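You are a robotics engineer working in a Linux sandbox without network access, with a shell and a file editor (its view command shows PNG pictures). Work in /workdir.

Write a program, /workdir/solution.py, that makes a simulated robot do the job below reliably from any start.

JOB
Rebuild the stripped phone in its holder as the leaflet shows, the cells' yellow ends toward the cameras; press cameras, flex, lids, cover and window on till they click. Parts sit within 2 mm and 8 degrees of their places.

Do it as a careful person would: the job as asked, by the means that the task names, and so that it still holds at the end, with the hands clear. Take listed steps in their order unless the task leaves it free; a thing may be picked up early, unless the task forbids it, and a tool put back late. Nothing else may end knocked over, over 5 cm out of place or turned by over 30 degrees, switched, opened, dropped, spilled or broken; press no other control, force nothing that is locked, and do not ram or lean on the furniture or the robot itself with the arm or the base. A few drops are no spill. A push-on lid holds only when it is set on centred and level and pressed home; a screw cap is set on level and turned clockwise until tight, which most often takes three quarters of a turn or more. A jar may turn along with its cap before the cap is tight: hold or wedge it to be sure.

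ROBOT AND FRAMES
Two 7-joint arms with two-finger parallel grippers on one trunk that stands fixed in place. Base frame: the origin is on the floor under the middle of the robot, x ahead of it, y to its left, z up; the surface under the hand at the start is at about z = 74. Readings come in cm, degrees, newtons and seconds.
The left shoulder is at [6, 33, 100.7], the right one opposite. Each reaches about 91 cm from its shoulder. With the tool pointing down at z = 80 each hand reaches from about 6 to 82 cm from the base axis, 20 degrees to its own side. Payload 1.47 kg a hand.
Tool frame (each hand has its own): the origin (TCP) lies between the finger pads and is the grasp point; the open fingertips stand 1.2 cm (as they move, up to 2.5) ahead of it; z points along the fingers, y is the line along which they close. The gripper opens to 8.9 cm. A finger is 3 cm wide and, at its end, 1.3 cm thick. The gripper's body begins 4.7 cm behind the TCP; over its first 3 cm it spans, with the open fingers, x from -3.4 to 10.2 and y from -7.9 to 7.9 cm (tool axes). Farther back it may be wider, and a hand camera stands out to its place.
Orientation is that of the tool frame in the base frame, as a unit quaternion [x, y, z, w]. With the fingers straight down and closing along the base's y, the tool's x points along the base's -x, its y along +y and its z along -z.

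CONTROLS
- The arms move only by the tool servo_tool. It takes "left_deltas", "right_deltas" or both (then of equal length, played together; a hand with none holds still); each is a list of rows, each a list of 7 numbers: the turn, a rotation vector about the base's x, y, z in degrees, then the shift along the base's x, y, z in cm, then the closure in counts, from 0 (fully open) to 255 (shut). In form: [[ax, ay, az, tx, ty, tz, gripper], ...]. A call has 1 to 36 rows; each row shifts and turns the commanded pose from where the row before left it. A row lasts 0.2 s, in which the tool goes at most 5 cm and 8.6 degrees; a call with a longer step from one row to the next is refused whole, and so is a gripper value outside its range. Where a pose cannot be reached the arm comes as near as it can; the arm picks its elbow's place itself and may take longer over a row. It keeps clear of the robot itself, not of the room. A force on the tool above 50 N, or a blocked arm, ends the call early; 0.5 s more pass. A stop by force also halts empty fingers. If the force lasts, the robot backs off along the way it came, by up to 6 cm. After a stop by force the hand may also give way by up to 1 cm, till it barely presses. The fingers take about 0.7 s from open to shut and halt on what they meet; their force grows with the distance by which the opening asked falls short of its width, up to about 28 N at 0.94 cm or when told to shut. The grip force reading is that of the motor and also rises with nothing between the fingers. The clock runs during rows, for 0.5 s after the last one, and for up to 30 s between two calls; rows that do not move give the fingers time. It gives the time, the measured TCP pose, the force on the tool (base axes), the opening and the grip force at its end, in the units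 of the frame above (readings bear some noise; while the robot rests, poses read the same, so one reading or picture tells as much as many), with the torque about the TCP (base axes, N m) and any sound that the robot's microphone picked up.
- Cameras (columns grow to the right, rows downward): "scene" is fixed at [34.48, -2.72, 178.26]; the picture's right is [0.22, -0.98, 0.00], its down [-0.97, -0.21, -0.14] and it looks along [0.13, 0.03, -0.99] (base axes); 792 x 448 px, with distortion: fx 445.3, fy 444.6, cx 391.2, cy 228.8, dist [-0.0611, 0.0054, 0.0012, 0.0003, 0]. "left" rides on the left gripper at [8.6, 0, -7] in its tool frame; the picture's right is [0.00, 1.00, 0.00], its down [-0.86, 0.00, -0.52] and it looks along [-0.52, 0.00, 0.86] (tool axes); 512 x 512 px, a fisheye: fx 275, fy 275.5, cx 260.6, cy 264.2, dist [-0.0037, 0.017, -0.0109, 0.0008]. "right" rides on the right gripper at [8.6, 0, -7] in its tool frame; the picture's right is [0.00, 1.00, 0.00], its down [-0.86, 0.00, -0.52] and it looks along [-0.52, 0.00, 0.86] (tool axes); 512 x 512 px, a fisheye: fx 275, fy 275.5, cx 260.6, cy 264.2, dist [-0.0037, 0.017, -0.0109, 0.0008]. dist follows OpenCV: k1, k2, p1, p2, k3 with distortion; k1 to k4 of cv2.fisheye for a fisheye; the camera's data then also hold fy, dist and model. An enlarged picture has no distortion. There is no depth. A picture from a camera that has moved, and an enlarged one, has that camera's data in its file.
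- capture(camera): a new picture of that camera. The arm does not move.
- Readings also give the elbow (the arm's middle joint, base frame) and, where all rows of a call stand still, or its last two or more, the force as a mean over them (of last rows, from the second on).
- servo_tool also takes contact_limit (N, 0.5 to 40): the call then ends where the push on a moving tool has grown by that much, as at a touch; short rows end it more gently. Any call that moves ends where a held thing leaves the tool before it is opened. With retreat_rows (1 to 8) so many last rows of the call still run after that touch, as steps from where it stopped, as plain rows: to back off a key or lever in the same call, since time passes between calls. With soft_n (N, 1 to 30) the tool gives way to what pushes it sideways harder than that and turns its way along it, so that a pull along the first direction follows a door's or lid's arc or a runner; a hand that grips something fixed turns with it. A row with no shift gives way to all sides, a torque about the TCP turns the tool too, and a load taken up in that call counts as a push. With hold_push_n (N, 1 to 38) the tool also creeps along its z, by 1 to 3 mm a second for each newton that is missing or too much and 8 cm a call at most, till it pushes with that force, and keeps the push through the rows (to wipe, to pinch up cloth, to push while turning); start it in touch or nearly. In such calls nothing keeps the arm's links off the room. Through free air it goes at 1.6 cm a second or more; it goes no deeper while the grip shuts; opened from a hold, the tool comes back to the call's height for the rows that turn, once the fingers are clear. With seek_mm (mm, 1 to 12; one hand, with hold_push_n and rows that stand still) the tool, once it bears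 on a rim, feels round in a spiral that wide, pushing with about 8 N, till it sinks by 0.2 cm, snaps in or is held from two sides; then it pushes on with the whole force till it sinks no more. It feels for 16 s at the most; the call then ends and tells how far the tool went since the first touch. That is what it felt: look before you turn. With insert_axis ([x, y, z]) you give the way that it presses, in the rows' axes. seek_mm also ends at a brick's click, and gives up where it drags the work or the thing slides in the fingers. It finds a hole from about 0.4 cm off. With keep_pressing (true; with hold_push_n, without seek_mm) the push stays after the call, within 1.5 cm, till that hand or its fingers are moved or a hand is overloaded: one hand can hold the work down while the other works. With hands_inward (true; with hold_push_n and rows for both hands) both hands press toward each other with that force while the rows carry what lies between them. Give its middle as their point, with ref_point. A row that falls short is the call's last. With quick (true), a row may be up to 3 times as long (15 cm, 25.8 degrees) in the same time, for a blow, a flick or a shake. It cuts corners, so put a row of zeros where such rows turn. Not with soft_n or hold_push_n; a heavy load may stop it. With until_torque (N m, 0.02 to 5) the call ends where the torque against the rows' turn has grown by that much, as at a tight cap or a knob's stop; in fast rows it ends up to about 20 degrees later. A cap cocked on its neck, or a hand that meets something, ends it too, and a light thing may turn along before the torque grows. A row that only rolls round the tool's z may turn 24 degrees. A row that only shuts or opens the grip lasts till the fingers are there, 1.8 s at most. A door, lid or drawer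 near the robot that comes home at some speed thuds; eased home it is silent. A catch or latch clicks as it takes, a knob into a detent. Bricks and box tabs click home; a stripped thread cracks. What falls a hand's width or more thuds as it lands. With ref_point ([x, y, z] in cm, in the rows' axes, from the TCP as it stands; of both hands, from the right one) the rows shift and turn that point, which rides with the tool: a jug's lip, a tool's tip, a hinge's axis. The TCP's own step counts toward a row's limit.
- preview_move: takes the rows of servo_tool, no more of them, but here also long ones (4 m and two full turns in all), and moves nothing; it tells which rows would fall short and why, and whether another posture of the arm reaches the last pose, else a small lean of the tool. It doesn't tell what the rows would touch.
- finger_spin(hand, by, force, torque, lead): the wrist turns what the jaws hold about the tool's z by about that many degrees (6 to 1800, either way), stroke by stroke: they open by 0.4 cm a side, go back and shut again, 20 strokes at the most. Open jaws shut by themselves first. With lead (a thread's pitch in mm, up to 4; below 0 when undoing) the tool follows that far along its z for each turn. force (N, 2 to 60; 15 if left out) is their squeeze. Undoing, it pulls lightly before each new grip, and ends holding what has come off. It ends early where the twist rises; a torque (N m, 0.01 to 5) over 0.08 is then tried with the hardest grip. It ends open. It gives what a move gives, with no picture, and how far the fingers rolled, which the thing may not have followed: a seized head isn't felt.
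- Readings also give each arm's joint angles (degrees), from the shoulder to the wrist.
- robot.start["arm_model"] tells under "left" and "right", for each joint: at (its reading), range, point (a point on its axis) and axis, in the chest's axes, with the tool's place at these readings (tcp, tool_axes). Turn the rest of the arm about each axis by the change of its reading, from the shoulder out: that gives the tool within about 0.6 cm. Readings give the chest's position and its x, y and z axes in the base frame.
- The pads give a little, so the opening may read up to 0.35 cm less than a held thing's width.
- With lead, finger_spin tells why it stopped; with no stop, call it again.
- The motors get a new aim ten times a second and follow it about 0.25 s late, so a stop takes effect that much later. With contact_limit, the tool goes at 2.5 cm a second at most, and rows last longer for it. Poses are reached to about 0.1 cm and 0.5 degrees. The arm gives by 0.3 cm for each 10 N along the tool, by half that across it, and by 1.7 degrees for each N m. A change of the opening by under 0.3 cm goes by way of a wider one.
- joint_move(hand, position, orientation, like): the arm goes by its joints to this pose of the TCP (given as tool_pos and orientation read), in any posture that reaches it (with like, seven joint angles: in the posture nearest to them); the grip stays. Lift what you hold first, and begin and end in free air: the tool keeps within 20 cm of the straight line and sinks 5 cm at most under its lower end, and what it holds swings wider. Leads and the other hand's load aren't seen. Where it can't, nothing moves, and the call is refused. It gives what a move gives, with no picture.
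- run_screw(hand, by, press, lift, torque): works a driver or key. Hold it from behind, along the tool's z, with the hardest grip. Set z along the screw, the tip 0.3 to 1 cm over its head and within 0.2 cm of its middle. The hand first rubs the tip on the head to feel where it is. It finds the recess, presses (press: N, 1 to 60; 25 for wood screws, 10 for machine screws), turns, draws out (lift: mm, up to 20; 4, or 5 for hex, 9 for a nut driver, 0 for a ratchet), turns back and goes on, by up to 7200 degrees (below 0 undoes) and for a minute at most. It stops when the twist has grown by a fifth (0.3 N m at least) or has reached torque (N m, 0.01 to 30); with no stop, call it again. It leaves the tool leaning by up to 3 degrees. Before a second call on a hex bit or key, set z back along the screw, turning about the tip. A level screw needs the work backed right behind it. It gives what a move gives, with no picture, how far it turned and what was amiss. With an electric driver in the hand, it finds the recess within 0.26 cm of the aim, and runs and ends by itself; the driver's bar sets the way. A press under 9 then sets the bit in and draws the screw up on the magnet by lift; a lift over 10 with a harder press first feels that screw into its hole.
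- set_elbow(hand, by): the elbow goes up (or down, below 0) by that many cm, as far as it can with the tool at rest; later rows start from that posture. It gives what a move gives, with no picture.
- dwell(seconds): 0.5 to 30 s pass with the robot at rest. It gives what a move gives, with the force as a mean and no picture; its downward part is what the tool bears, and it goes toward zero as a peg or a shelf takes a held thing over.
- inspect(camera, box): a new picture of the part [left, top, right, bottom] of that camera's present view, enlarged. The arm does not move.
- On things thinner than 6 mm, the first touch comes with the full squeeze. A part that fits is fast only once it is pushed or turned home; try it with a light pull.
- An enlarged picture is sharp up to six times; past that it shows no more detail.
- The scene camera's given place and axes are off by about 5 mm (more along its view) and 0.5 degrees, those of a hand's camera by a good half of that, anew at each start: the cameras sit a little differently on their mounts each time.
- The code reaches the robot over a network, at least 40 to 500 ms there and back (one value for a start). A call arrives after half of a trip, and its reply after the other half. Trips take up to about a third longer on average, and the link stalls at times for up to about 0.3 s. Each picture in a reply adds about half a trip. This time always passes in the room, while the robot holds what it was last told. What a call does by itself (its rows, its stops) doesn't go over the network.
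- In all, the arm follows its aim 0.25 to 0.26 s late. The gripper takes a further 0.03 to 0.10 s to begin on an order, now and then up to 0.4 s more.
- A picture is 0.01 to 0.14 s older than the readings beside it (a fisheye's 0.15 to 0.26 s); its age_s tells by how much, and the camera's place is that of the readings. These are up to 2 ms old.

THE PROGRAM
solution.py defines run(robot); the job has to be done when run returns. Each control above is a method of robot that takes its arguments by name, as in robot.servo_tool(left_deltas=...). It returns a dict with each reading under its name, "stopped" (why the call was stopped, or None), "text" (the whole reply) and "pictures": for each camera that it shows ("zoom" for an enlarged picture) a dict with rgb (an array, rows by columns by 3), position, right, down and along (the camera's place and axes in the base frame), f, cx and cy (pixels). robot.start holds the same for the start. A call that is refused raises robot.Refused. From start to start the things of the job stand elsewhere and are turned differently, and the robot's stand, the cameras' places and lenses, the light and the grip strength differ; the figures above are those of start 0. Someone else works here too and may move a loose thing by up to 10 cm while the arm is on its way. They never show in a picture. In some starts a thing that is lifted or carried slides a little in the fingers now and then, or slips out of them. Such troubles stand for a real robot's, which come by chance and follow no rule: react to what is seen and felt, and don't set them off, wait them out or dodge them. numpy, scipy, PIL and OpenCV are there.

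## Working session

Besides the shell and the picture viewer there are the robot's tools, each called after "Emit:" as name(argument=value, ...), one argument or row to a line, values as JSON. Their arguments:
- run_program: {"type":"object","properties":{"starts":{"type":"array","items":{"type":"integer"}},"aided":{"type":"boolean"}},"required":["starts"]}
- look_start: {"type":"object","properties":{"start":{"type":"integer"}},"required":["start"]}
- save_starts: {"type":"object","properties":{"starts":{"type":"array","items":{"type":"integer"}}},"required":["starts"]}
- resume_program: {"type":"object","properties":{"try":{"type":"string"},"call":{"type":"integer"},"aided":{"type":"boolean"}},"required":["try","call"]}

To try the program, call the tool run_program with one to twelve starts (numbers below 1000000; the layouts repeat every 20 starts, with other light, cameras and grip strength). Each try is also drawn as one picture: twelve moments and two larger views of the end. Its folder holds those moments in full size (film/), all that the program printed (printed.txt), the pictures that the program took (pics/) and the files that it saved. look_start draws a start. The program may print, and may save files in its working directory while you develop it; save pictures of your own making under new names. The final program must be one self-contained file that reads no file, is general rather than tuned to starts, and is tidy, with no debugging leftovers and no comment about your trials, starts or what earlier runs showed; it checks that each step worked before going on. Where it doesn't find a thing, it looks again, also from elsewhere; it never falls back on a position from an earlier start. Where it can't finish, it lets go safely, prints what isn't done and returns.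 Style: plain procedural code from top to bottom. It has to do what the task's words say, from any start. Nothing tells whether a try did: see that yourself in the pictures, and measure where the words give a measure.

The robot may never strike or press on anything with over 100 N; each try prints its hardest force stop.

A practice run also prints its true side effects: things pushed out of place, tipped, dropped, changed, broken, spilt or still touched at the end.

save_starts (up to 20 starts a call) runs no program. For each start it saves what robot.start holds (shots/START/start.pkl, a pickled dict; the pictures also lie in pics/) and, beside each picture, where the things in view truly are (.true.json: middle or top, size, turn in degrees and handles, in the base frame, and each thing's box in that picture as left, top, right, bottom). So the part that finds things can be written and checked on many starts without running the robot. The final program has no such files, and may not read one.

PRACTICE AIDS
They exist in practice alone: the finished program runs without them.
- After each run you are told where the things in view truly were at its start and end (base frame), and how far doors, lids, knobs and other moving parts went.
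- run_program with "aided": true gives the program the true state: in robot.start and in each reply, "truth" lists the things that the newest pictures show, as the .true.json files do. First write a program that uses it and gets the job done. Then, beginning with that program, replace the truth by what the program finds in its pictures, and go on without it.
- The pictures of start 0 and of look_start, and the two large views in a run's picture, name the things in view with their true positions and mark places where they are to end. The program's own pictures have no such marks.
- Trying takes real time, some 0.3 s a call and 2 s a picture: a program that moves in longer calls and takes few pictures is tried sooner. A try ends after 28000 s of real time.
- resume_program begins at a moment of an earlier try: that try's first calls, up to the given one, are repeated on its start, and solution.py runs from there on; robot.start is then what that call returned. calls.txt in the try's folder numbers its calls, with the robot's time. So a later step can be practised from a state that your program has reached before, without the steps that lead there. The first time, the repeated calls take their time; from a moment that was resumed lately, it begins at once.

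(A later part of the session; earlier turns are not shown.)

```bash
cd /workdir; cat src/a_head.py src/b_shapes.py src/c_geometry.py
```

```text
"""Rebuild the stripped phone in its holder.

The hand cameras find the holder and the parts by matching shape models to the pictures. Each part
is gripped by its upper edge, lined up with its seat in pictures that show both, set down, pressed
where the job asks for it, and looked at again before the next one is fetched.

Lengths are in cm and angles in degrees. A pose is a 4 x 4 matrix. The phone's own frame has its
origin in the middle of its floor, x toward the cameras and z up.
"""
import cv2
import numpy as np
from scipy import ndimage, sparse
from scipy.spatial.transform import Rotation

# ---------------------------------------------------------------------------------------------
# What the things look like
# ---------------------------------------------------------------------------------------------

# A shape is a list of blocks: (x, y, length, width, corner radius, foot, top, colour). A block
# whose foot is at its top is a print. The first block is the body.
SHAPES = {
    "cell": [
        (0, 0, 5.4, 2.4, 0, 0.02, 0.55, "black"),
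        (2.295, 0, 0.8, 2.4, 0, 0.55, 0.55, "yellow")],
    "front camera": [
        (0, 0, 0.9, 0.9, 0, 0.03, 0.5, "gold"),
        (0, 0, 0.68, 0.68, 0.34, 0.5, 0.5, "ring"),
        (0, 0, 0.556, 0.556, 0.278, 0.5, 0.5, "glass"),
        (0, 0, 0.2, 0.2, 0.1, 0.5, 0.5, "lens")],
    "earpiece": [
        (0, 0, 0.8, 1.6, 0, 0.025, 0.5, "white"),
        (0, 0, 0.3, 1.1, 0, 0.5, 0.5, "black")],
    "usb board": [
        (0, 0, 1.9, 1.9, 0, 0, 0.15, "blue"),
        (0.65, -0.15, 0.4, 0.9, 0, 0.15, 0.15, "gold"),
        (-0.5, 0, 0.88, 0.98, 0.12, 0.15, 0.5, "silver")],
    "main board": [
        (0, 0, 2.6, 3.2, 0, 0, 0.15, "green"),
        (-1.0, 0.95, 0.4, 0.9, 0, 0.15, 0.15, "gold"),
        (0.2, -0.3, 1.38, 1.88, 0, 0.15, 0.545, "silver"),
        (0.2, -0.3, 1.2, 1.7, 0, 0.545, 0.545, "green"),
        (0.2, -0.05, 0.9, 0.9, 0, 0.545, 0.545, "black"),
        (0.2, -0.83, 0.7, 0.4, 0, 0.545, 0.545, "black")],
    "zoom camera": [
        (0, 0, 1.2, 1.2, 0, 0.03, 0.7, "silver"),
        (0, 0, 0.91, 0.91, 0.455, 0.7, 0.7, "ring"),
        (0, 0, 0.744, 0.744, 0.372, 0.7, 0.7, "glass"),
        (0, 0, 0.27, 0.27, 0.135, 0.7, 0.7, "lens")],
    "wide camera": [
        (0, 0, 1.5, 1.5, 0, 0, 0.7, "black"),
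        (0, 0, 1.136, 1.136, 0.568, 0.7, 0.7, "ring"),
        (0, 0, 0.93, 0.93, 0.465, 0.7, 0.7, "glass"),
        (0, 0, 0.34, 0.34, 0.17, 0.7, 0.7, "lens")],
    "motor": [
        (0, 0, 1.1, 1.1, 0.55, 0.035, 0.5, "silver"),
        (0, 0, 0.6, 0.6, 0.3, 0.5, 0.5, "gold")],
    "loudspeaker": [
        (0, 0, 1.9, 1.4, 0, 0, 0.5, "black"),
        (0, 0, 1.41, 1.0, 0, 0.5, 0.5, "red")],
    "flex": [
        (0, 0, 7.4, 1.0, 0, 0.5, 0.55, "orange")],
    "speaker lid": [
        (0, 0, 2.2, 1.7, 0.12, 0, 0.4, "silver"),
        *[(0.239 * k, 0, 0.097, 0.995, 0, 0.4, 0.4, "black") for k in range(-3, 4)]],
    "copper lid": [
        (0, 0, 1.7, 2.2, 0.12, 0.015, 0.45, "copper")],
    "cover": [
        (0, 0, 12.8, 5.9, 0.55, 0.03, 0.95, "teal"),
        (4.44, 1.81, 3.39, 1.68, 0, 0.95, 0.95, None)],
    "window": [
        (0, 0, 3.76, 2.08, 0.4, 0, 0.4, "black"),
        *[(x, 0, d, d, d / 2, 0.4, 0.4, colour) for x in (-0.85, 0.85)
          for d, colour in ((1.196, "ring"), (0.978, "glass"), (0.36, "lens"))]],
    "holder": [
        (0, 0, 16.0, 9.6, 0.1, -2.6, -1.55, "grey"),
        *[(x, 0, 1.05, 3.37, 0, -1.55, -0.2, "black") for x in (-6.97, 6.97)],
        (0, 0, 12.79, 5.89, 0.53, -0.15, 0, "grey"),
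        *[(x, y, 0.526, 0.526, 0.263, -0.125, -0.12, "silver") for x in (-7, 7) for y in (-1, 1)]],
    "rest": [
        (0, 0, 5.0, 16.0, 0, 0, 0.3, "sky"),
        (0, -5.8, 3.6, 1.8, 0, 0.3, 1.1, "sky"),
        (0, 0, 3.0, 2.6, 0, 0.3, 1.1, "sky"),
        (0, 5.8, 2.6, 3.0, 0, 0.3, 1.1, "sky")],
}

# The shades of each colour, from shadow to glare, in a picture balanced on the table's colour.
TABLE_COLOUR = np.array([165.0, 150.0, 120.0])
COLOURS = {
    "black": ((35, 34, 32), (105, 105, 103)),
    "glass": ((30, 29, 27), (200, 198, 188)),
    "lens": ((45, 53, 92), (65, 75, 117), (130, 134, 152), (200, 200, 203)),
    "ring": ((80, 79, 75), (225, 226, 222)),
    "grey": ((90, 95, 100), (200, 200, 205)),
    "silver": ((155, 152, 142), (255, 255, 250)),
    "white": ((185, 182, 170), (255, 252, 238)),
    "yellow": ((195, 160, 40), (216, 181, 45), (240, 215, 115)),
    "gold": ((150, 112, 30), (215, 172, 55), (230, 220, 120), (235, 237, 195)),
    "copper": ((155, 100, 55), (218, 160, 98), (225, 212, 158)),
    "orange": ((180, 100, 36), (220, 123, 43), (210, 155, 115)),
    "red": ((150, 45, 38), (200, 63, 54), (205, 110, 104)),
    "green": ((42, 90, 52), (55, 120, 68), (112, 143, 113)),
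    "blue": ((40, 68, 125), (52, 86, 155), (100, 118, 160)),
    "teal": ((42, 108, 104), (62, 155, 150), (110, 170, 165)),
    "sky": ((65, 115, 165), (100, 155, 210)),
    "table": ((115, 104, 83), (205, 187, 150)),
}

# Pockets in the phone's floor: x, y, length, width. Their walls have a lead-in.
POCKETS = {
    "left cell": (-0.95, 1.375, 5.46, 2.46),
    "right cell": (-0.95, -1.375, 5.46, 2.46),
    "front camera": (5.55, -2.05, 0.96, 0.96),
    "earpiece": (5.6, -0.2, 0.86, 1.66),
    "usb board": (-5.05, 0.15, 1.96, 1.96),
    "main board": (3.45, -0.95, 2.66, 3.26),
    "zoom camera": (3.55, 1.82, 1.26, 1.26),
    "wide camera": (5.25, 1.82, 1.56, 1.56),
    "motor": (-5.2, 2.0, 1.16, 1.16),
    "loudspeaker": (-5.05, -1.85, 1.96, 1.46),
}
WALL_UPRIGHT, WALL_TOP, WALL_LEAD = 0.137, 0.212, 0.12
FLOOR_HEIGHT = 2.6      # of the phone's floor over the table

# The leaflet's steps in their order: the part, and where its foot is to be.
SEATS = {
    "left cell": ("cell", (-0.95, 1.375, 0)),
    "right cell": ("cell", (-0.95, -1.375, 0)),
    **{name: (name, (*POCKETS[name][:2], 0)) for name in (
        "front camera", "earpiece", "usb board", "main board", "zoom camera", "wide camera", "motor", "loudspeaker")},
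    "flex": ("flex", (-0.975, 0, 0.15)),
    "speaker lid": ("speaker lid", (-5.05, -1.85, 0.2)),
    "copper lid": ("copper lid", (3.65, -1.25, 0.15)),
    "cover": ("cover", (0, 0, 0)),
    "window": ("window", (4.42, 1.82, 0.95)),
}
CLICKING = ("front camera", "zoom camera", "wide camera", "flex", "speaker lid", "copper lid", "cover", "window")

# Beside the holder's shape, the fingers must clear the pockets' walls and the tabs that fix it.
FIXTURES = [(0, 0, 12.8, 5.9, 0, 0, WALL_TOP, None), (0, 0, 2.4, 14.4, 0, -2.6, -2.3, None),
            (0, 0, 0.9, 12.9, 0, -2.6, -1.9, None)]

UP = np.array([0.0, 0.0, 1.0])
NONE = np.zeros(3)


# ---------------------------------------------------------------------------------------------
# Geometry
# ---------------------------------------------------------------------------------------------

def turn(vector):
    """The rotation matrix of a rotation vector in degrees."""
    return Rotation.from_rotvec(np.asarray(vector, float), degrees=True).as_matrix()


def turn_of(matrix):
    return Rotation.from_matrix(matrix[:3, :3]).as_rotvec(degrees=True)


def pose_at(place, yaw=0.0, axes=None):
    pose = np.eye(4)
    pose[:3, :3] = turn(UP * yaw) if axes is None else axes
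    pose[:3, 3] = place
    return pose


def shifted(pose, by):
    return pose_at(pose[:3, 3] + by, axes=pose[:3, :3])


def inverse(pose):
    return np.linalg.inv(pose)


def apply(pose, points):
    return np.asarray(points, float) @ pose[:3, :3].T + pose[:3, 3]


def yaw_of(pose):
    return np.degrees(np.arctan2(pose[1, 0] - pose[0, 1], pose[0, 0] + pose[1, 1]))


def tilt_of(pose):
    return np.degrees(np.arccos(np.clip(pose[2, 2], -1, 1)))


def wrap(angle, period=360.0):
    return (angle + period / 2) % period - period / 2


def unit(vectors):
    return vectors / (np.linalg.norm(vectors, axis=-1, keepdims=True) + 1e-12)


def outline(length, width, radius, step):
    """Points round a rectangle with rounded corners, each with its outward normal."""
    for k in range(4):
        out = turn(UP * 90 * k)[:, 0]
        along = np.cross(UP, out)
        reach, run = (length / 2, width / 2 - radius) if k % 2 == 0 else (width / 2, length / 2 - radius)
        count = int(round(2 * run / step))
        for i in range(count):
            yield out * reach + along * run * ((2 * i + 1) / count - 1), out
        count = int(round(radius * np.pi / 2 / step))
        for i in range(count):
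            normal = turn(UP * 90 * (i + 0.5) / count) @ out
            yield out * (reach - radius) + along * run + normal * radius, normal


def depth_in(block, points):
    """How far each point lies inside the block's outline; below zero outside it."""
    x, y, length, width, radius = block[:5]
    over = np.abs(np.asarray(points)[..., :2] - (x, y)) - (length / 2 - radius, width / 2 - radius)
    return radius - np.linalg.norm(np.maximum(over, 0), axis=-1) - np.minimum(over.max(-1), 0)


def edges_of(blocks, step):
    """Samples of a shape's edges, as an array [sample, field, xyz]. The fields: the point, its
    tangent, its outward normal, a face that must look toward the camera for the edge to show, one
    that must look away, and the change of colour outward where that is known."""
    rows = []
    for index, (x, y, length, width, radius, foot, top, colour) in enumerate(blocks):
        middle = np.array([x, y, 0.0])
        for point, out in outline(length, width, radius, min(step, max(length, width) / 3)):
            point, along = point + middle, np.cross(UP, out)
            under = [b for b in blocks[:index] if depth_in(b, point + 0.02 * out) > 0]
            change = NONE
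            if foot == top and not under:
                continue
            if foot == top and colour and {colour, under[-1][7]} & {"black", "glass", "green", "blue"}:
                change = unit(np.subtract(COLOURS[under[-1][7]][0], COLOURS[colour][0]))
            rows.append([point + UP * top, along, out, UP, NONE, change])
            if top - foot > 0.2:
                rows.append([point + UP * foot, along, out, out, NONE, NONE])
        if top - foot > 0.2 and radius == 0:
            for sx, sy in ((1, 1), (1, -1), (-1, 1), (-1, -1)):
                a, b = np.array([sx, 0.0, 0.0]), np.array([0.0, sy, 0.0])
                corner = middle + a * length / 2 + b * width / 2
                for z in np.arange(foot + step / 2, top, step):
                    rows.append([corner + UP * z, UP, b, a, b, NONE])
                    rows.append([corner + UP * z, UP, a, b, a, NONE])
    return np.array(rows)


def wall_edges(pocket):
    """Where the dark walls of an empty pocket meet its bright floor, seen from any side."""
    x, y, length, width = pocket
    darker = -unit(np.ones(3))
    rows = []
    for point, out in outline(length, width, 0, 0.2):
        along = np.cross(UP, out)
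        if abs(point @ along) > abs(along @ (length, width, 0)) / 2 - 0.15:
            continue
        point = point + (x, y, 0)
        lead = UP * WALL_LEAD - out * (WALL_TOP - WALL_UPRIGHT)
        rows.append([point, along, out, -out, NONE, darker])
        rows.append([point + UP * WALL_UPRIGHT, along, out, lead, -out, darker])
        rows.append([point + UP * WALL_TOP + out * WALL_LEAD, along, out, UP, lead, darker])
    return np.array(rows)


def moved_edges(edges, pose):
    edges = edges.copy()
    edges[:, :5] = edges[:, :5] @ pose[:3, :3].T
    edges[:, 0] += pose[:3, 3]
    return edges


def solids_of(blocks, pose, grow=0.0):
    """The blocks that have a height, as boxes: each a pose and half sizes."""
    return [(pose @ pose_at((x, y, (foot + top) / 2)),
             np.array([length - 0.6 * radius, width - 0.6 * radius, top - foot]) / 2 + grow)
            for x, y, length, width, radius, foot, top, _ in blocks if top > foot]


def passage(solid, points, rays):
    """Where the ray from each point enters the box and where it leaves, in lengths of the ray."""
    pose, half = solid
    start, rays = (points - pose[:3, 3]) @ pose[:3, :3], rays @ pose[:3, :3] + 1e-9
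    low, high = (-half - start) / rays, (half - start) / rays
    return np.minimum(low, high).max(-1), np.maximum(low, high).min(-1)


def hidden(points, eye, solids):
    """Which of the points lie behind one of the boxes as seen from the eye."""
    behind = np.zeros(len(points), bool)
    for solid in solids:
        enter, leave = passage(solid, points, eye - points)
        behind |= np.maximum(enter, 0) < leave
    return behind


def top_under(points, solids, table):
    """The height of the highest box, or else of the table, at all the points together."""
    points = points * (1, 1, 0)
    middle = points.mean(0)
    spread_, top = np.linalg.norm(points - middle, axis=1).max(), table
    for pose, half in solids:
        if np.linalg.norm(pose[:2, 3] - middle[:2]) < spread_ + np.linalg.norm(half):
            enter, leave = passage((pose, half), points, UP)
            top = leave[enter < leave].max(initial=top)
    return top


def grid(xs, ys):
    return np.array([(x, y, 0.0) for x in xs for y in ys])


def spots_of(blocks, size):
    """Points well inside the patches of a shape's upper side, and the colour of each."""
    points, colours = [], []
    for index, block in enumerate(blocks):
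        x, y, length, width, _, _, top, colour = block
        share = np.linspace(-0.5, 0.5, 25)
        grid = np.array([(x + a * length, y + b * width, top) for a in share for b in share])
        room = np.min([depth_in(block, grid)] + [-depth_in(b, grid) for b in blocks[index + 1:]], axis=0)
        grid = grid[room >= min(0.75 * room.max(), size / 12)]
        if colour is None or room.max() < 0.045 or colour == "ring":
            continue
        chosen = [grid[0]]
        while len(chosen) < 20:
            gaps = np.linalg.norm(grid[:, None] - chosen, axis=2).min(1)
            if gaps.max() < size / 10:
                break
            chosen.append(grid[gaps.argmax()])
        points += chosen
        colours += [list(COLOURS).index(colour)] * len(chosen)
    return np.array(points), np.array(colours)


def model_of(blocks):
    size = min(np.sqrt(blocks[0][2] * blocks[0][3]), 5.0)
    points, colours = spots_of(blocks, size)
    return dict(blocks=blocks, size=size, radius=np.hypot(*blocks[0][2:4]) / 2,
                height=max(b[6] for b in blocks), edges=edges_of(blocks, min(size / 10, 0.3)),
                spots=points, colours=colours)


MODELS = {name: model_of(blocks) for name, blocks in SHAPES.items()}
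WALLS = {seat: wall_edges(pocket) for seat, pocket in POCKETS.items()}
FLOOR_EDGES = edges_of(SHAPES["holder"][3:], 0.15)
HOLDER_EDGES = np.concatenate([edges_of(SHAPES["holder"][:3], 0.5), FLOOR_EDGES])
MODELS["holder"]["edges"] = np.concatenate([MODELS["holder"]["edges"], *WALLS.values()])
```

```bash
cd /workdir; cat src/d_fit.py src/e_search.py src/f_arm.py
```

```text
# ---------------------------------------------------------------------------------------------
# Measuring a pose in a picture
# ---------------------------------------------------------------------------------------------
# A view is a dict: rgb (balanced on the table's colour), the camera's pose, f, the centre, the
# hand's pose, and boxes round its fingers.

def project(view, points):
    """The pixels of the points, and how many pixels a cm is there."""
    local = (np.asarray(points, float) - view["pose"][:3, 3]) @ view["pose"][:3, :3]
    scale = view["f"] / np.maximum(local[..., 2], 1e-3)
    return local[..., :2] * scale[..., None] + view["centre"], scale


def in_picture(view, pixels, margin=2):
    return ((pixels > margin) & (pixels < np.array(view["rgb"].shape[1::-1]) - 1 - margin)).all(-1)


def sample(image, pixels):
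    pixels = pixels.astype(np.float32)
    return cv2.remap(image, pixels[..., 0], pixels[..., 1], cv2.INTER_LINEAR, borderMode=cv2.BORDER_REPLICATE)


def visible_edges(view, edges, pose, blocks, solids):
    """Those of a thing's edge samples that the view shows when the thing is at the pose."""
    placed = moved_edges(edges, pose)
    eye = view["pose"][:3, 3]
    sight = unit(eye - placed[:, 0])
    shown = ((placed[:, 3] * sight).sum(1) > 0.03) & ((placed[:, 4] * sight).sum(1) <= 0)
    shown &= in_picture(view, project(view, placed[:, 0])[0], 4)
    shown[shown] = ~hidden(placed[shown, 0], eye, solids_of(blocks, pose, -0.02) + view["fingers"] + list(solids))
    return edges[shown]


def find_edges(view, placed, reach):
    """Look across each edge sample, up to reach cm, for the picture's edge. Gives the pixels
    found, the directions looked along and the strength of what was found."""
    pixels, scale = project(view, placed[:, 0])
    along = unit(project(view, placed[:, 0] + 0.01 * placed[:, 1])[0] - pixels)
    across = along[:, ::-1] * (1, -1)
    across *= np.sign(((project(view, placed[:, 0] + 0.01 * placed[:, 2])[0] - pixels) * across).sum(1))[:, None]
    span = max(reach * np.median(scale), 2.0)
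    step = max(0.5, span / 14)
    offsets = np.arange(-int(span / step) - 2, int(span / step) + 3) * step
    line = pixels[:, None] + offsets[:, None] * across[:, None]
    side = along[:, None] * np.clip(0.02 * np.median(scale), 0.6, 2.0)
    profile = sum(sample(view["rgb"], line + k * side) for k in (-1, 0, 1)) / 3
    slope = ndimage.gaussian_filter1d(profile, max(0.8, 0.8 / step), axis=1, order=1, mode="nearest") / step
    known = np.abs(placed[:, 5]).sum(1) > 0
    strength = np.where(known[:, None], (slope * placed[:, None, 5]).sum(2), np.linalg.norm(slope, axis=2))
    peak = (strength[:, 1:-1] >= strength[:, :-2]) & (strength[:, 1:-1] > strength[:, 2:])
    merit = peak * np.sqrt(np.maximum(strength[:, 1:-1], 0)) * np.exp(-0.7 * (offsets[1:-1] / span) ** 2)
    best, row = merit.argmax(1) + 1, np.arange(len(placed))
    a, b, c = strength[row, best - 1], strength[row, best], strength[row, best + 1]
    offset = offsets[best] + step * np.clip((a - c) / (2 * (a - 2 * b + c) - 1e-9), -0.5, 0.5)
    return pixels + offset[:, None] * across, across, np.where(merit.max(1) > 0, b * max(step, 1.0), 0)


def pull_of(view, shown, pose, edge, reach):
    """What a view's edges ask of the pose, as normal equations, and how well each sample agrees."""
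    found, across, strength = edge
    points = apply(pose, shown[:, 0])
    pixels, scale = project(view, points)
    miss = ((found - pixels) * across).sum(1) / scale
    back = -((pixels - view["centre"]) * across).sum(1) / view["f"]
    pull = np.c_[across, back] @ view["pose"][:3, :3].T
    slopes = np.c_[pull, np.radians(np.cross(points - pose[:3, 3], pull))]
    trust, spread = strength ** 2 / (strength ** 2 + 9.0), np.maximum(reach / 3, 0.4 / scale)
    weight = trust / (1 + (miss / spread) ** 2) * 20 / len(shown) / np.maximum(spread / 2, 0.01) ** 2
    agreement = trust * np.exp(-0.5 * (miss / np.maximum(0.025, 0.8 / scale)) ** 2)
    return slopes.T * weight @ slopes, slopes.T @ (weight * miss), agreement.mean()


def fit(views, edges, blocks, pose, doubt, reaches, solids=(), prior=None):
    """Move the pose till the edges lie on those of the views. doubt is how far it may be from the
    prior: three lengths and three angles, in the base's axes. Gives the pose and the share of
    the visible edges that the views bear out."""
    prior, stiff, share = pose if prior is None else prior, 1 / np.square(doubt), 0.0
    for reach in reaches:
        shown = [(view, visible_edges(view, edges, pose, blocks, solids)) for view in views]
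        shown = [(view, own, find_edges(view, moved_edges(own, pose), reach)) for view, own in shown if len(own) >= 8]
        if not shown:
            return pose, 0.0
        for _ in range(3):
            matrices, vectors, shares = zip(*(pull_of(view, own, pose, edge, reach) for view, own, edge in shown))
            off = np.r_[prior[:3, 3] - pose[:3, 3], turn_of(prior @ inverse(pose))]
            change = np.linalg.solve(sum(matrices) + np.diag(stiff), sum(vectors) + stiff * off)
            pose, share = pose_at(pose[:3, 3] + change[:3], axes=turn(change[3:]) @ pose[:3, :3]), np.mean(shares)
    return pose, share
# ---------------------------------------------------------------------------------------------
# Finding a thing in a picture
# ---------------------------------------------------------------------------------------------

DIRECTIONS = 8          # of edges, over half a turn
GLOSSY = ("glass", "lens", "gold")
SYMMETRY = {"cell": 360, "usb board": 360, "main board": 360, "cover": 360, "holder": 360, "rest": 360,
            "front camera": 90, "zoom camera": 90, "wide camera": 90, "motor": 1}


def period_of(name):
    """The turn after which the thing looks and fits the same."""
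    return SYMMETRY.get(name, 180)


def colour_table():
    """How well each of 32 x 32 x 32 colours goes with each named colour."""
    def opponent(rgb):
        light = np.mean(rgb, axis=-1) + 40.0
        red, green, blue = np.moveaxis(np.asarray(rgb, float), -1, 0)
        return np.stack([np.log(light) / 0.16, (red - green) / light / 0.085, ((red + green) / 2 - blue) / light / 0.11], -1)

    cube = opponent(np.moveaxis(np.mgrid[4:256:8, 4:256:8, 4:256:8], 0, -1).reshape(-1, 3))
    table = []
    for name, shades in COLOURS.items():
        line = opponent(np.concatenate([np.linspace(a, b, 12) for a, b in zip(shades, shades[1:])]))
        usual = np.linspace(1.25, 0.5 if name in GLOSSY else 1.0, len(line)).clip(0, 1)
        table.append(np.max([w / (1 + np.square(cube - shade).sum(1) / 3) ** 2 for w, shade in zip(usual, line)], axis=0))
    return np.round(255 * np.array(table)).astype(np.uint8)


LIKENESS = colour_table()


def colour_index(rgb):
    level = np.clip(rgb, 0, 255).astype(np.int32) >> 3
    return (level[..., 0] << 10) + (level[..., 1] << 5) + level[..., 2]


def on_plane(view, pixels, z):
    """Where the rays through the pixels meet the level z."""
    flat = (np.asarray(pixels, float) - view["centre"]) / view["f"]
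    rays = np.concatenate([flat, np.ones_like(flat[..., :1])], -1) @ view["pose"][:3, :3].T
    eye = view["pose"][:3, 3]
    return eye + rays * (z - eye[2]) / np.minimum(rays[..., 2:], -0.2)


def plan_of(view, z, low, high):
    """A rectangle of the level z as seen from straight above: its edges and its colours."""
    middle = np.r_[(low + high) / 2, z]
    scale = project(view, middle)[1]
    pitch = 0.05 if scale > 10 else 0.1
    size = np.maximum(((high - low) / pitch).astype(int), 8)
    corners = np.array([(0, 0), (1, 0), (1, 1), (0, 1)]) * size
    pixels = project(view, np.c_[low + corners * pitch, np.full(4, z)])[0]
    warp = cv2.getPerspectiveTransform(pixels.astype(np.float32), corners[:, ::-1].astype(np.float32))
    shape = (int(size[1]), int(size[0]))
    soft = cv2.GaussianBlur(view["rgb"], (0, 0), max(0.35 * pitch * scale, 0.3))
    rgb = cv2.warpPerspective(soft, warp, shape, borderMode=cv2.BORDER_REPLICATE)
    seen = cv2.warpPerspective(np.ones(soft.shape[:2], np.uint8), warp, shape, flags=cv2.INTER_NEAREST)
    dx, dy = (cv2.Sobel(rgb, cv2.CV_32F, a, 1 - a, scale=1 / 8) for a in (0, 1))
    xx, yy, xy = (np.einsum("ijk,ijk->ij", a, b) for a, b in ((dx, dx), (dy, dy), (dx, dy)))
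    power = (xx + yy) * np.float32(max(1.0, 1 / (pitch * scale)) ** 2)
    heading = (cv2.phase(xx - yy, 2 * xy) * np.float32(256 / (2 * np.pi))).astype(np.uint8)
    return dict(view=view, corner=np.r_[low, z], middle=middle, pitch=pitch, seen=seen, heading=heading,
                strong=(255 * power / (power + 120)).astype(np.uint8) * seen, colour=colour_index(rgb), layers={})


def plan_round(view, middle, half):
    return plan_of(view, middle[2], middle[:2] - half, middle[:2] + half)


def busy_plans(view, z, low, high):
    """A plan for each patch within the bounds that shows more than bare table."""
    soft = cv2.GaussianBlur(view["rgb"], (0, 0), 1.0)
    rough = cv2.morphologyEx(soft, cv2.MORPH_GRADIENT, np.ones((3, 3), np.uint8)).max(2) > 16
    _, labels = cv2.connectedComponents(cv2.dilate(rough.astype(np.uint8), np.ones((7, 7), np.uint8)))
    for index, window in enumerate(ndimage.find_objects(labels)):
        pixels = np.argwhere(labels[window] == index + 1)[::5, ::-1] + (window[1].start, window[0].start)
        places = on_plane(view, pixels, z)[:, :2]
        places = places[((places > low) & (places < high)).all(1)]
        if len(places) > 20:
            yield plan_of(view, z, places.min(0) - 0.4, places.max(0) + 0.4)


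def layer_of(plan, factor, index):
    """One direction of edges, or one colour, on a coarser grid; each cell holds the best near it."""
    if (factor, index) not in plan["layers"]:
        if index < DIRECTIONS:
            suits = np.maximum(np.cos(2 * np.pi * (np.arange(256) / 256 - index / DIRECTIONS)), 0) ** 2
            layer = cv2.multiply(plan["strong"], cv2.LUT(plan["heading"], (255 * suits).astype(np.uint8)), scale=1 / 255)
        else:
            layer = LIKENESS[index - DIRECTIONS].take(plan["colour"]) * plan["seen"]
        wide = 1 + (factor * 3 // 4 if index < DIRECTIONS else factor // 2) * 2
        layer = cv2.dilate(cv2.blur(layer, (1 + factor // 8 * 2,) * 2), np.ones((wide, wide), np.uint8))
        plan["layers"][factor, index] = cv2.blur(layer, (factor + 1, factor + 1))[::factor, ::factor].copy()
    return plan["layers"][factor, index]


def guesses(name, tilts, step):
    """Orientations to try for a thing."""
    period = period_of(name)
    yaws = np.linspace(0, period, int(np.ceil(period / step)), endpoint=False)
    leans = [(tilt * np.cos(a), tilt * np.sin(a), 0) for tilt in tilts
             for a in np.linspace(0, 2 * np.pi, 1 + int(2.2 * np.sqrt(tilt)), endpoint=False)]
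    return (turn(leans)[:, None] @ turn(yaws[:, None] * UP)).reshape(-1, 3, 3)


def templates(model, axes, sight, pitch, margin, shape):
    """For each orientation, the cells of the maps where the thing's edges and colours would show
    when its top's middle is at a given cell. Gives the cells' offsets and a sparse weighting."""
    edges, top = model["edges"], UP * model["height"]

    def flatten(points):
        points = np.einsum("tij,mj->tmi", axes, points)
        return (points - sight * points[..., 2:] / sight[2])[..., :2]

    tangents = flatten(edges[:, 1])
    direction = np.round((np.arctan2(tangents[..., 1], tangents[..., 0]) / np.pi + 0.5) * DIRECTIONS) % DIRECTIONS
    facing = np.einsum("tij,i->tj", axes, sight)
    shown = (facing @ edges[:, 3].T > 0.2) & (facing @ edges[:, 4].T <= 0)
    _, colours, counts = np.unique(model["colours"], return_inverse=True, return_counts=True)
    by_colour = 1 / counts[colours] / len(counts)
    cells = np.round(flatten(np.r_[edges[:, 0], model["spots"]] - top) / pitch).clip(-margin, margin)
    layer = np.c_[direction, np.tile(colours + DIRECTIONS, (len(axes), 1))]
    offsets = ((layer * shape[1] + cells[..., 0]) * shape[2] + cells[..., 1]).astype(int)
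    weights = np.c_[shown / (shown.sum(1, keepdims=True) + 1e-9), np.tile(by_colour, (len(axes), 1))]
    weights *= facing[:, 2:] > 0.3
    rows = 2 * np.arange(len(axes))[:, None] + (np.arange(offsets.shape[1]) >= len(edges))
    used, columns = np.unique(offsets, return_inverse=True)
    return used, sparse.csr_matrix((weights.ravel().astype(np.float32), (rows.ravel(), columns.ravel())))


def rough_poses(plan, name, tilts=(0,), count=3, allowed=None):
    """The best few matches of a thing's model in the plan, each with its merit."""
    model = MODELS[name]
    factor = 2 ** int(np.clip(np.log2(model["size"] / 9 / plan["pitch"]), 1, 4))
    pitch = plan["pitch"] * factor
    margin = int(model["radius"] * 1.6 / pitch) + 2
    near = np.ones((int(2 * model["radius"] / pitch) | 1,) * 2, np.uint8)
    colours = [layer_of(plan, factor, DIRECTIONS + c) for c in np.unique(model["colours"])]
    likely = np.all([cv2.dilate(layer, near) > 60 for layer in colours], axis=0)
    if not likely.any() or np.hypot(*likely.shape) * pitch < 1.5 * model["radius"]:
        return []
    maps = np.array([layer_of(plan, factor, k) for k in range(DIRECTIONS)] + colours)
    cells = np.argwhere(likely & (cv2.blur(maps[:DIRECTIONS].max(0), near.shape) > 25))
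    if allowed is not None:
        cells = cells[allowed(plan["corner"][:2] + cells * pitch)]
    if not len(cells):
        return []
    maps = np.pad(maps, ((0, 0), (margin, margin), (margin, margin))) / np.float32(255)
    axes = guesses(name, tilts, min(12.0, np.degrees(1.4 * pitch / model["radius"])))
    sight = unit(plan["view"]["pose"][:3, 3] - plan["middle"])
    used, weighting = templates(model, axes, sight, pitch, margin, maps.shape)
    starts = (cells[:, 0] + margin) * maps.shape[2] + cells[:, 1] + margin
    merit, which = [], []
    for chunk in np.array_split(starts, 1 + len(starts) * len(used) // 300000):
        sums = weighting @ maps.ravel()[used[:, None] + chunk]
        both = sums[0::2] * sums[1::2]
        merit.append(both.max(0))
        which.append(both.argmax(0))
    merit, which = np.concatenate(merit), np.concatenate(which)
    found = []
    while len(found) < count and merit.max() > 0.2:
        best = merit.argmax()
        top = plan["corner"] + np.r_[cells[best] * pitch, 0]
        found.append((merit[best], pose_at(top - axes[which[best]][:, 2] * model["height"], axes=axes[which[best]])))
        merit[np.linalg.norm(cells - cells[best], axis=1) * pitch < 0.3 * model["size"]] = 0
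    return found


def colour_match(view, model, pose, solids=()):
    """How well the picture's colours go with the thing's, from 0 to 1."""
    points = apply(pose, model["spots"])
    pixels = project(view, points)[0]
    solids = solids_of(model["blocks"], pose, -0.02) + view["fingers"] + list(solids)
    shown = in_picture(view, pixels) & ~hidden(points, view["pose"][:3, 3], solids)
    like = LIKENESS[model["colours"], colour_index(sample(view["rgb"], pixels[None])[0])] / 255
    each = [like[shown & (model["colours"] == c)].mean() for c in np.unique(model["colours"][shown])]
    return np.prod(each) ** (1 / len(each)) if each else 0.0


# ---------------------------------------------------------------------------------------------
# The arms
# ---------------------------------------------------------------------------------------------
# A hand's pose is its tool's, turned so that z points up and the camera sits at -x. The fingers
# close along y.

FLIP = np.diag([-1.0, 1.0, -1.0, 1.0])
CAMERA = FLIP @ pose_at((8.6, 0, -7), axes=turn((0, -31.16, 0)) @ turn((0, 0, 90)))
SHOULDER = np.array([6.0, 33.0, 100.7])
UPPER_ARM, FOREARM, WRIST_OUT, WRIST_UP = 29.77, 35.12, 7.6, 24.7
ELBOW_OFFSETS = (10.16, 22.91)      # the second and fourth joints' zeros against straight links
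OPENING, FINGER_WIDTH, FINGER_THICKNESS = 8.89, 3.0, 1.3


def tip_drop(width):
    """How far the fingertips stand below the hand's origin: they swing on links."""
    return np.sqrt(5.5 ** 2 - (width / 2 - 0.9) ** 2) - 3.0


def finger_solids(pose, width):
    """Boxes round the fingers, as far as they hide things from the hand's camera."""
    blocks = [(0, side * (width / 2 + thick / 2 + 0.03), 3.1, thick, 0, rise - tip_drop(width), 3.0, None)
              for side in (-1, 1) for thick, rise in ((0.9, 0.05), (1.4, 1.5), (3.0, 3.5))]
    return solids_of(blocks, pose)


def tool_pose(reply, name):
    axes = Rotation.from_quat(reply[name + "_orientation"]).as_matrix()
    return pose_at(reply[name + "_tool_pos"], axes=axes) @ FLIP


def new_hand(start, name):
    return dict(name=name, side=1 if name == "left" else -1, aim=tool_pose(start, name), asked=OPENING,
                reading=start, lens=start["pictures"][name], mount=CAMERA, gain=np.ones(3, np.float32))


def posture(hand, pose):
    """The joint angles that bring the hand to the pose with the elbow up in the plane of the arm.
    None where the pose is out of reach."""
    side = hand["side"]
    x, y, z = apply(pose, UP * WRIST_UP) - SHOULDER * (1, side, 1)
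    heading, out = np.degrees(np.arctan2(y, x)), np.hypot(x, y) - WRIST_OUT
    span = np.hypot(out, z)
    if out < 14 or span > UPPER_ARM + FOREARM - 0.8:
        return None
    lift = np.degrees(np.arctan2(out, z) - np.arccos((UPPER_ARM ** 2 + span ** 2 - FOREARM ** 2) / (2 * UPPER_ARM * span)))
    bend = 180 - np.degrees(np.arccos((UPPER_ARM ** 2 + FOREARM ** 2 - span ** 2) / (2 * UPPER_ARM * FOREARM)))
    second, fourth = lift - ELBOW_OFFSETS[0], bend + ELBOW_OFFSETS[1]
    return np.array([-side * heading, second, 0, fourth, 0, 180 - second - fourth, wrap(side * (yaw_of(pose) - heading) - 180)])


def elbow_clear(job, hand, joints):
    """Whether the elbow keeps off the wall on the right at all of these joint angles."""
    first, second = np.radians(np.transpose(joints)[:2])
    y = hand["side"] * (SHOULDER[1] - UPPER_ARM * np.sin(second + np.radians(ELBOW_OFFSETS[0])) * np.sin(first))
    return np.min(y) > job["holder"][1, 3] - 35.3


def within_reach(job, hand, pose):
    """Whether the arm gets there without a wrung wrist, and without the elbow, the hand or the
    camera standing out toward the wall on the right or the leaflet behind the work."""
    joints = posture(hand, pose)
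    if joints is None or abs(joints[6]) > 160 or not elbow_clear(job, hand, joints):
        return False
    camera, place = apply(pose, CAMERA[:3, 3]) - job["holder"][:3, 3], (pose - job["holder"])[:3, 3]
    return camera[0] < max(21, place[0] + 3) and min(camera[1], place[1] - 3) > -40


def touched(reply):
    return "row's line" in str(reply["stopped"])


def width_of(hand):
    return hand["reading"][hand["name"] + "_width"]


def arrived(job, hand, reply, goal):
    """Note any click, and where the hand is now aimed: after a touch, on the line it followed."""
    job["clicks"] += any(sound in str(reply.get("heard")) for sound in ("snap", "click"))
    read = tool_pose(reply, hand["name"])
    if touched(reply):
        way = unit((goal - hand["aim"])[:3, 3])
        goal = shifted(goal, way * (way @ (read - goal)[:3, 3]))
    elif reply["stopped"]:
        goal = read
    hand.update(reading=reply, aim=goal)
    return reply


def move(job, hand, goal=None, width=None, step=3.0, rest=1, wait=0, **options):
    """Go straight to the goal and ask the fingers for the width; wait and rest are the rows that
    stand still before and after."""
    goal = hand["aim"] if goal is None else goal
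    before = 255 * (1 - hand["asked"] / OPENING)
    hand["asked"] = hand["asked"] if width is None else float(np.clip(width, 0, OPENING))
    closure = 255 * (1 - hand["asked"] / OPENING)
    change = np.r_[turn_of(goal @ inverse(hand["aim"])), goal[:3, 3] - hand["aim"][:3, 3]]
    count = int(np.clip(np.ceil(max(np.linalg.norm(change[:3]) / 6, np.linalg.norm(change[3:]) / step)), 1, 36 - rest - wait))
    still = [0.0] * 6
    rows = [[*still, before]] * wait + [[*(change / count).tolist(), closure]] * count + [[*still, closure]] * rest
    reply = job["robot"].servo_tool(**{hand["name"] + "_deltas": rows}, **options)
    return arrived(job, hand, reply, goal)


def swing(job, hand, goal):
    """Go to the goal by the joints. Gives why the hand did not get there, if it did not."""
    try:
        reply = job["robot"].joint_move(
            hand=hand["name"], position=goal[:3, 3].tolist(), like=posture(hand, goal).tolist(),
            orientation=Rotation.from_matrix((goal @ FLIP)[:3, :3]).as_quat().tolist())
    except job["robot"].Refused as refusal:
        return str(refusal)
    return arrived(job, hand, reply, goal)["stopped"]


def at_height(pose, z):
    return shifted(pose, UP * (z - pose[2, 3]))


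def travel_height(job):
    """The height of the hand at which what it holds clears the phone."""
    return job["holder"][2, 3] + 5.0


def rise(job, hand, width=None):
    if hand["aim"][2, 3] < travel_height(job) - 1.0 or width is not None:
        return move(job, hand, at_height(hand["aim"], max(travel_height(job), hand["aim"][2, 3])), width, rest=0)


def park(job, hand):
    """Lift the hand and put it aside, out of the other's way."""
    if job["busy"] is hand:
        job["busy"] = None
        rise(job, hand)
        swing(job, hand, inner_pose(job, hand, shifted(hand["aim"], UP * 3)))
    swing(job, hand, pose_at((32, 58, 104), 180) if hand["side"] > 0 else pose_at((45, -34, 104), -90))


def inner_pose(job, hand, pose):
    """The nearest pose in the open middle of the table, with the arm half stretched and the wrist
    turned about the same."""
    middle, shoulder = job["holder"][:2, 3], SHOULDER[:2] * (1, hand["side"])
    out = np.clip(pose[:2, 3], middle + (-50, -26), middle + (10, 28)) - shoulder
    place = shoulder + unit(out) * np.clip(np.linalg.norm(out), 40, 64)
    inner = pose_at(np.r_[place, pose[2, 3]], yaw_of(pose))
    there, here = posture(hand, inner), posture(hand, pose)
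    roll = here[6] if here is not None and abs(here[6]) > 110 else there[6]
    return inner @ pose_at(NONE, hand["side"] * wrap(roll - there[6]))


def travel(job, hand, goal):
    """Bring the hand through free air to the goal: by way of the middle of the table where the
    wrist has far to turn or the elbow would swing out. Gives why it stopped, if it did."""
    if job["busy"] not in (None, hand):
        park(job, job["busy"])
    job["busy"] = hand
    reply = rise(job, hand)
    if reply and reply["stopped"]:
        return reply["stopped"]
    legs, here, there = [goal], posture(hand, hand["aim"]), posture(hand, goal)
    if here is None or abs(here[6] - there[6]) > 45 or not elbow_clear(job, hand, np.linspace(here, there, 9)):
        legs = [inner_pose(job, hand, hand["aim"]), inner_pose(job, hand, goal), goal]
    for leg in legs:
        near = np.linalg.norm(leg[:3, 3] - goal[:3, 3]) < 1 or np.linalg.norm(leg[:3, 3] - hand["aim"][:3, 3]) < 1
        if leg is goal or not near:
            stopped = swing(job, hand, leg)
            if stopped:
                return stopped


def picture_of(job, hand, box):
    """An enlarged view from the hand's camera."""
    picture = job["robot"].inspect(camera=hand["name"], box=[int(v) for v in box])["pictures"]["zoom"]
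    axes = Rotation.from_matrix(np.transpose([picture[k] for k in ("right", "down", "along")])).as_matrix()
    told, read = pose_at(picture["position"], axes=axes) @ inverse(CAMERA), tool_pose(hand["reading"], hand["name"])
    pose = pose_at((told + read)[:3, 3] / 2, axes=turn(turn_of(told @ inverse(read)) / 2) @ read[:3, :3])
    return dict(rgb=picture["rgb"] * hand["gain"], pose=pose @ hand["mount"], f=picture["f"], hand=pose,
                centre=np.array([picture["cx"], picture["cy"]]), fingers=finger_solids(pose, width_of(hand)))


def look_at(job, hand, middle, radius):
    """An enlarged view of what lies within the radius of a point."""
    lens, size = hand["lens"], hand["lens"]["rgb"].shape[0]
    x, y, z = apply(inverse(hand["aim"] @ hand["mount"]), middle)
    off = np.hypot(x, y) + 1e-6
    pixel = np.array([lens["cx"], lens["cy"]]) + lens["f"] * np.arctan2(off, z) * np.array([x, y]) / off
    half = int(np.clip(lens["f"] * np.arctan2(radius, np.hypot(off, z)), 42, 150))
    corner = np.clip(pixel - half, 0, size - 2 * half).astype(int)
    return picture_of(job, hand, (*corner, *(corner + 2 * half)))
```

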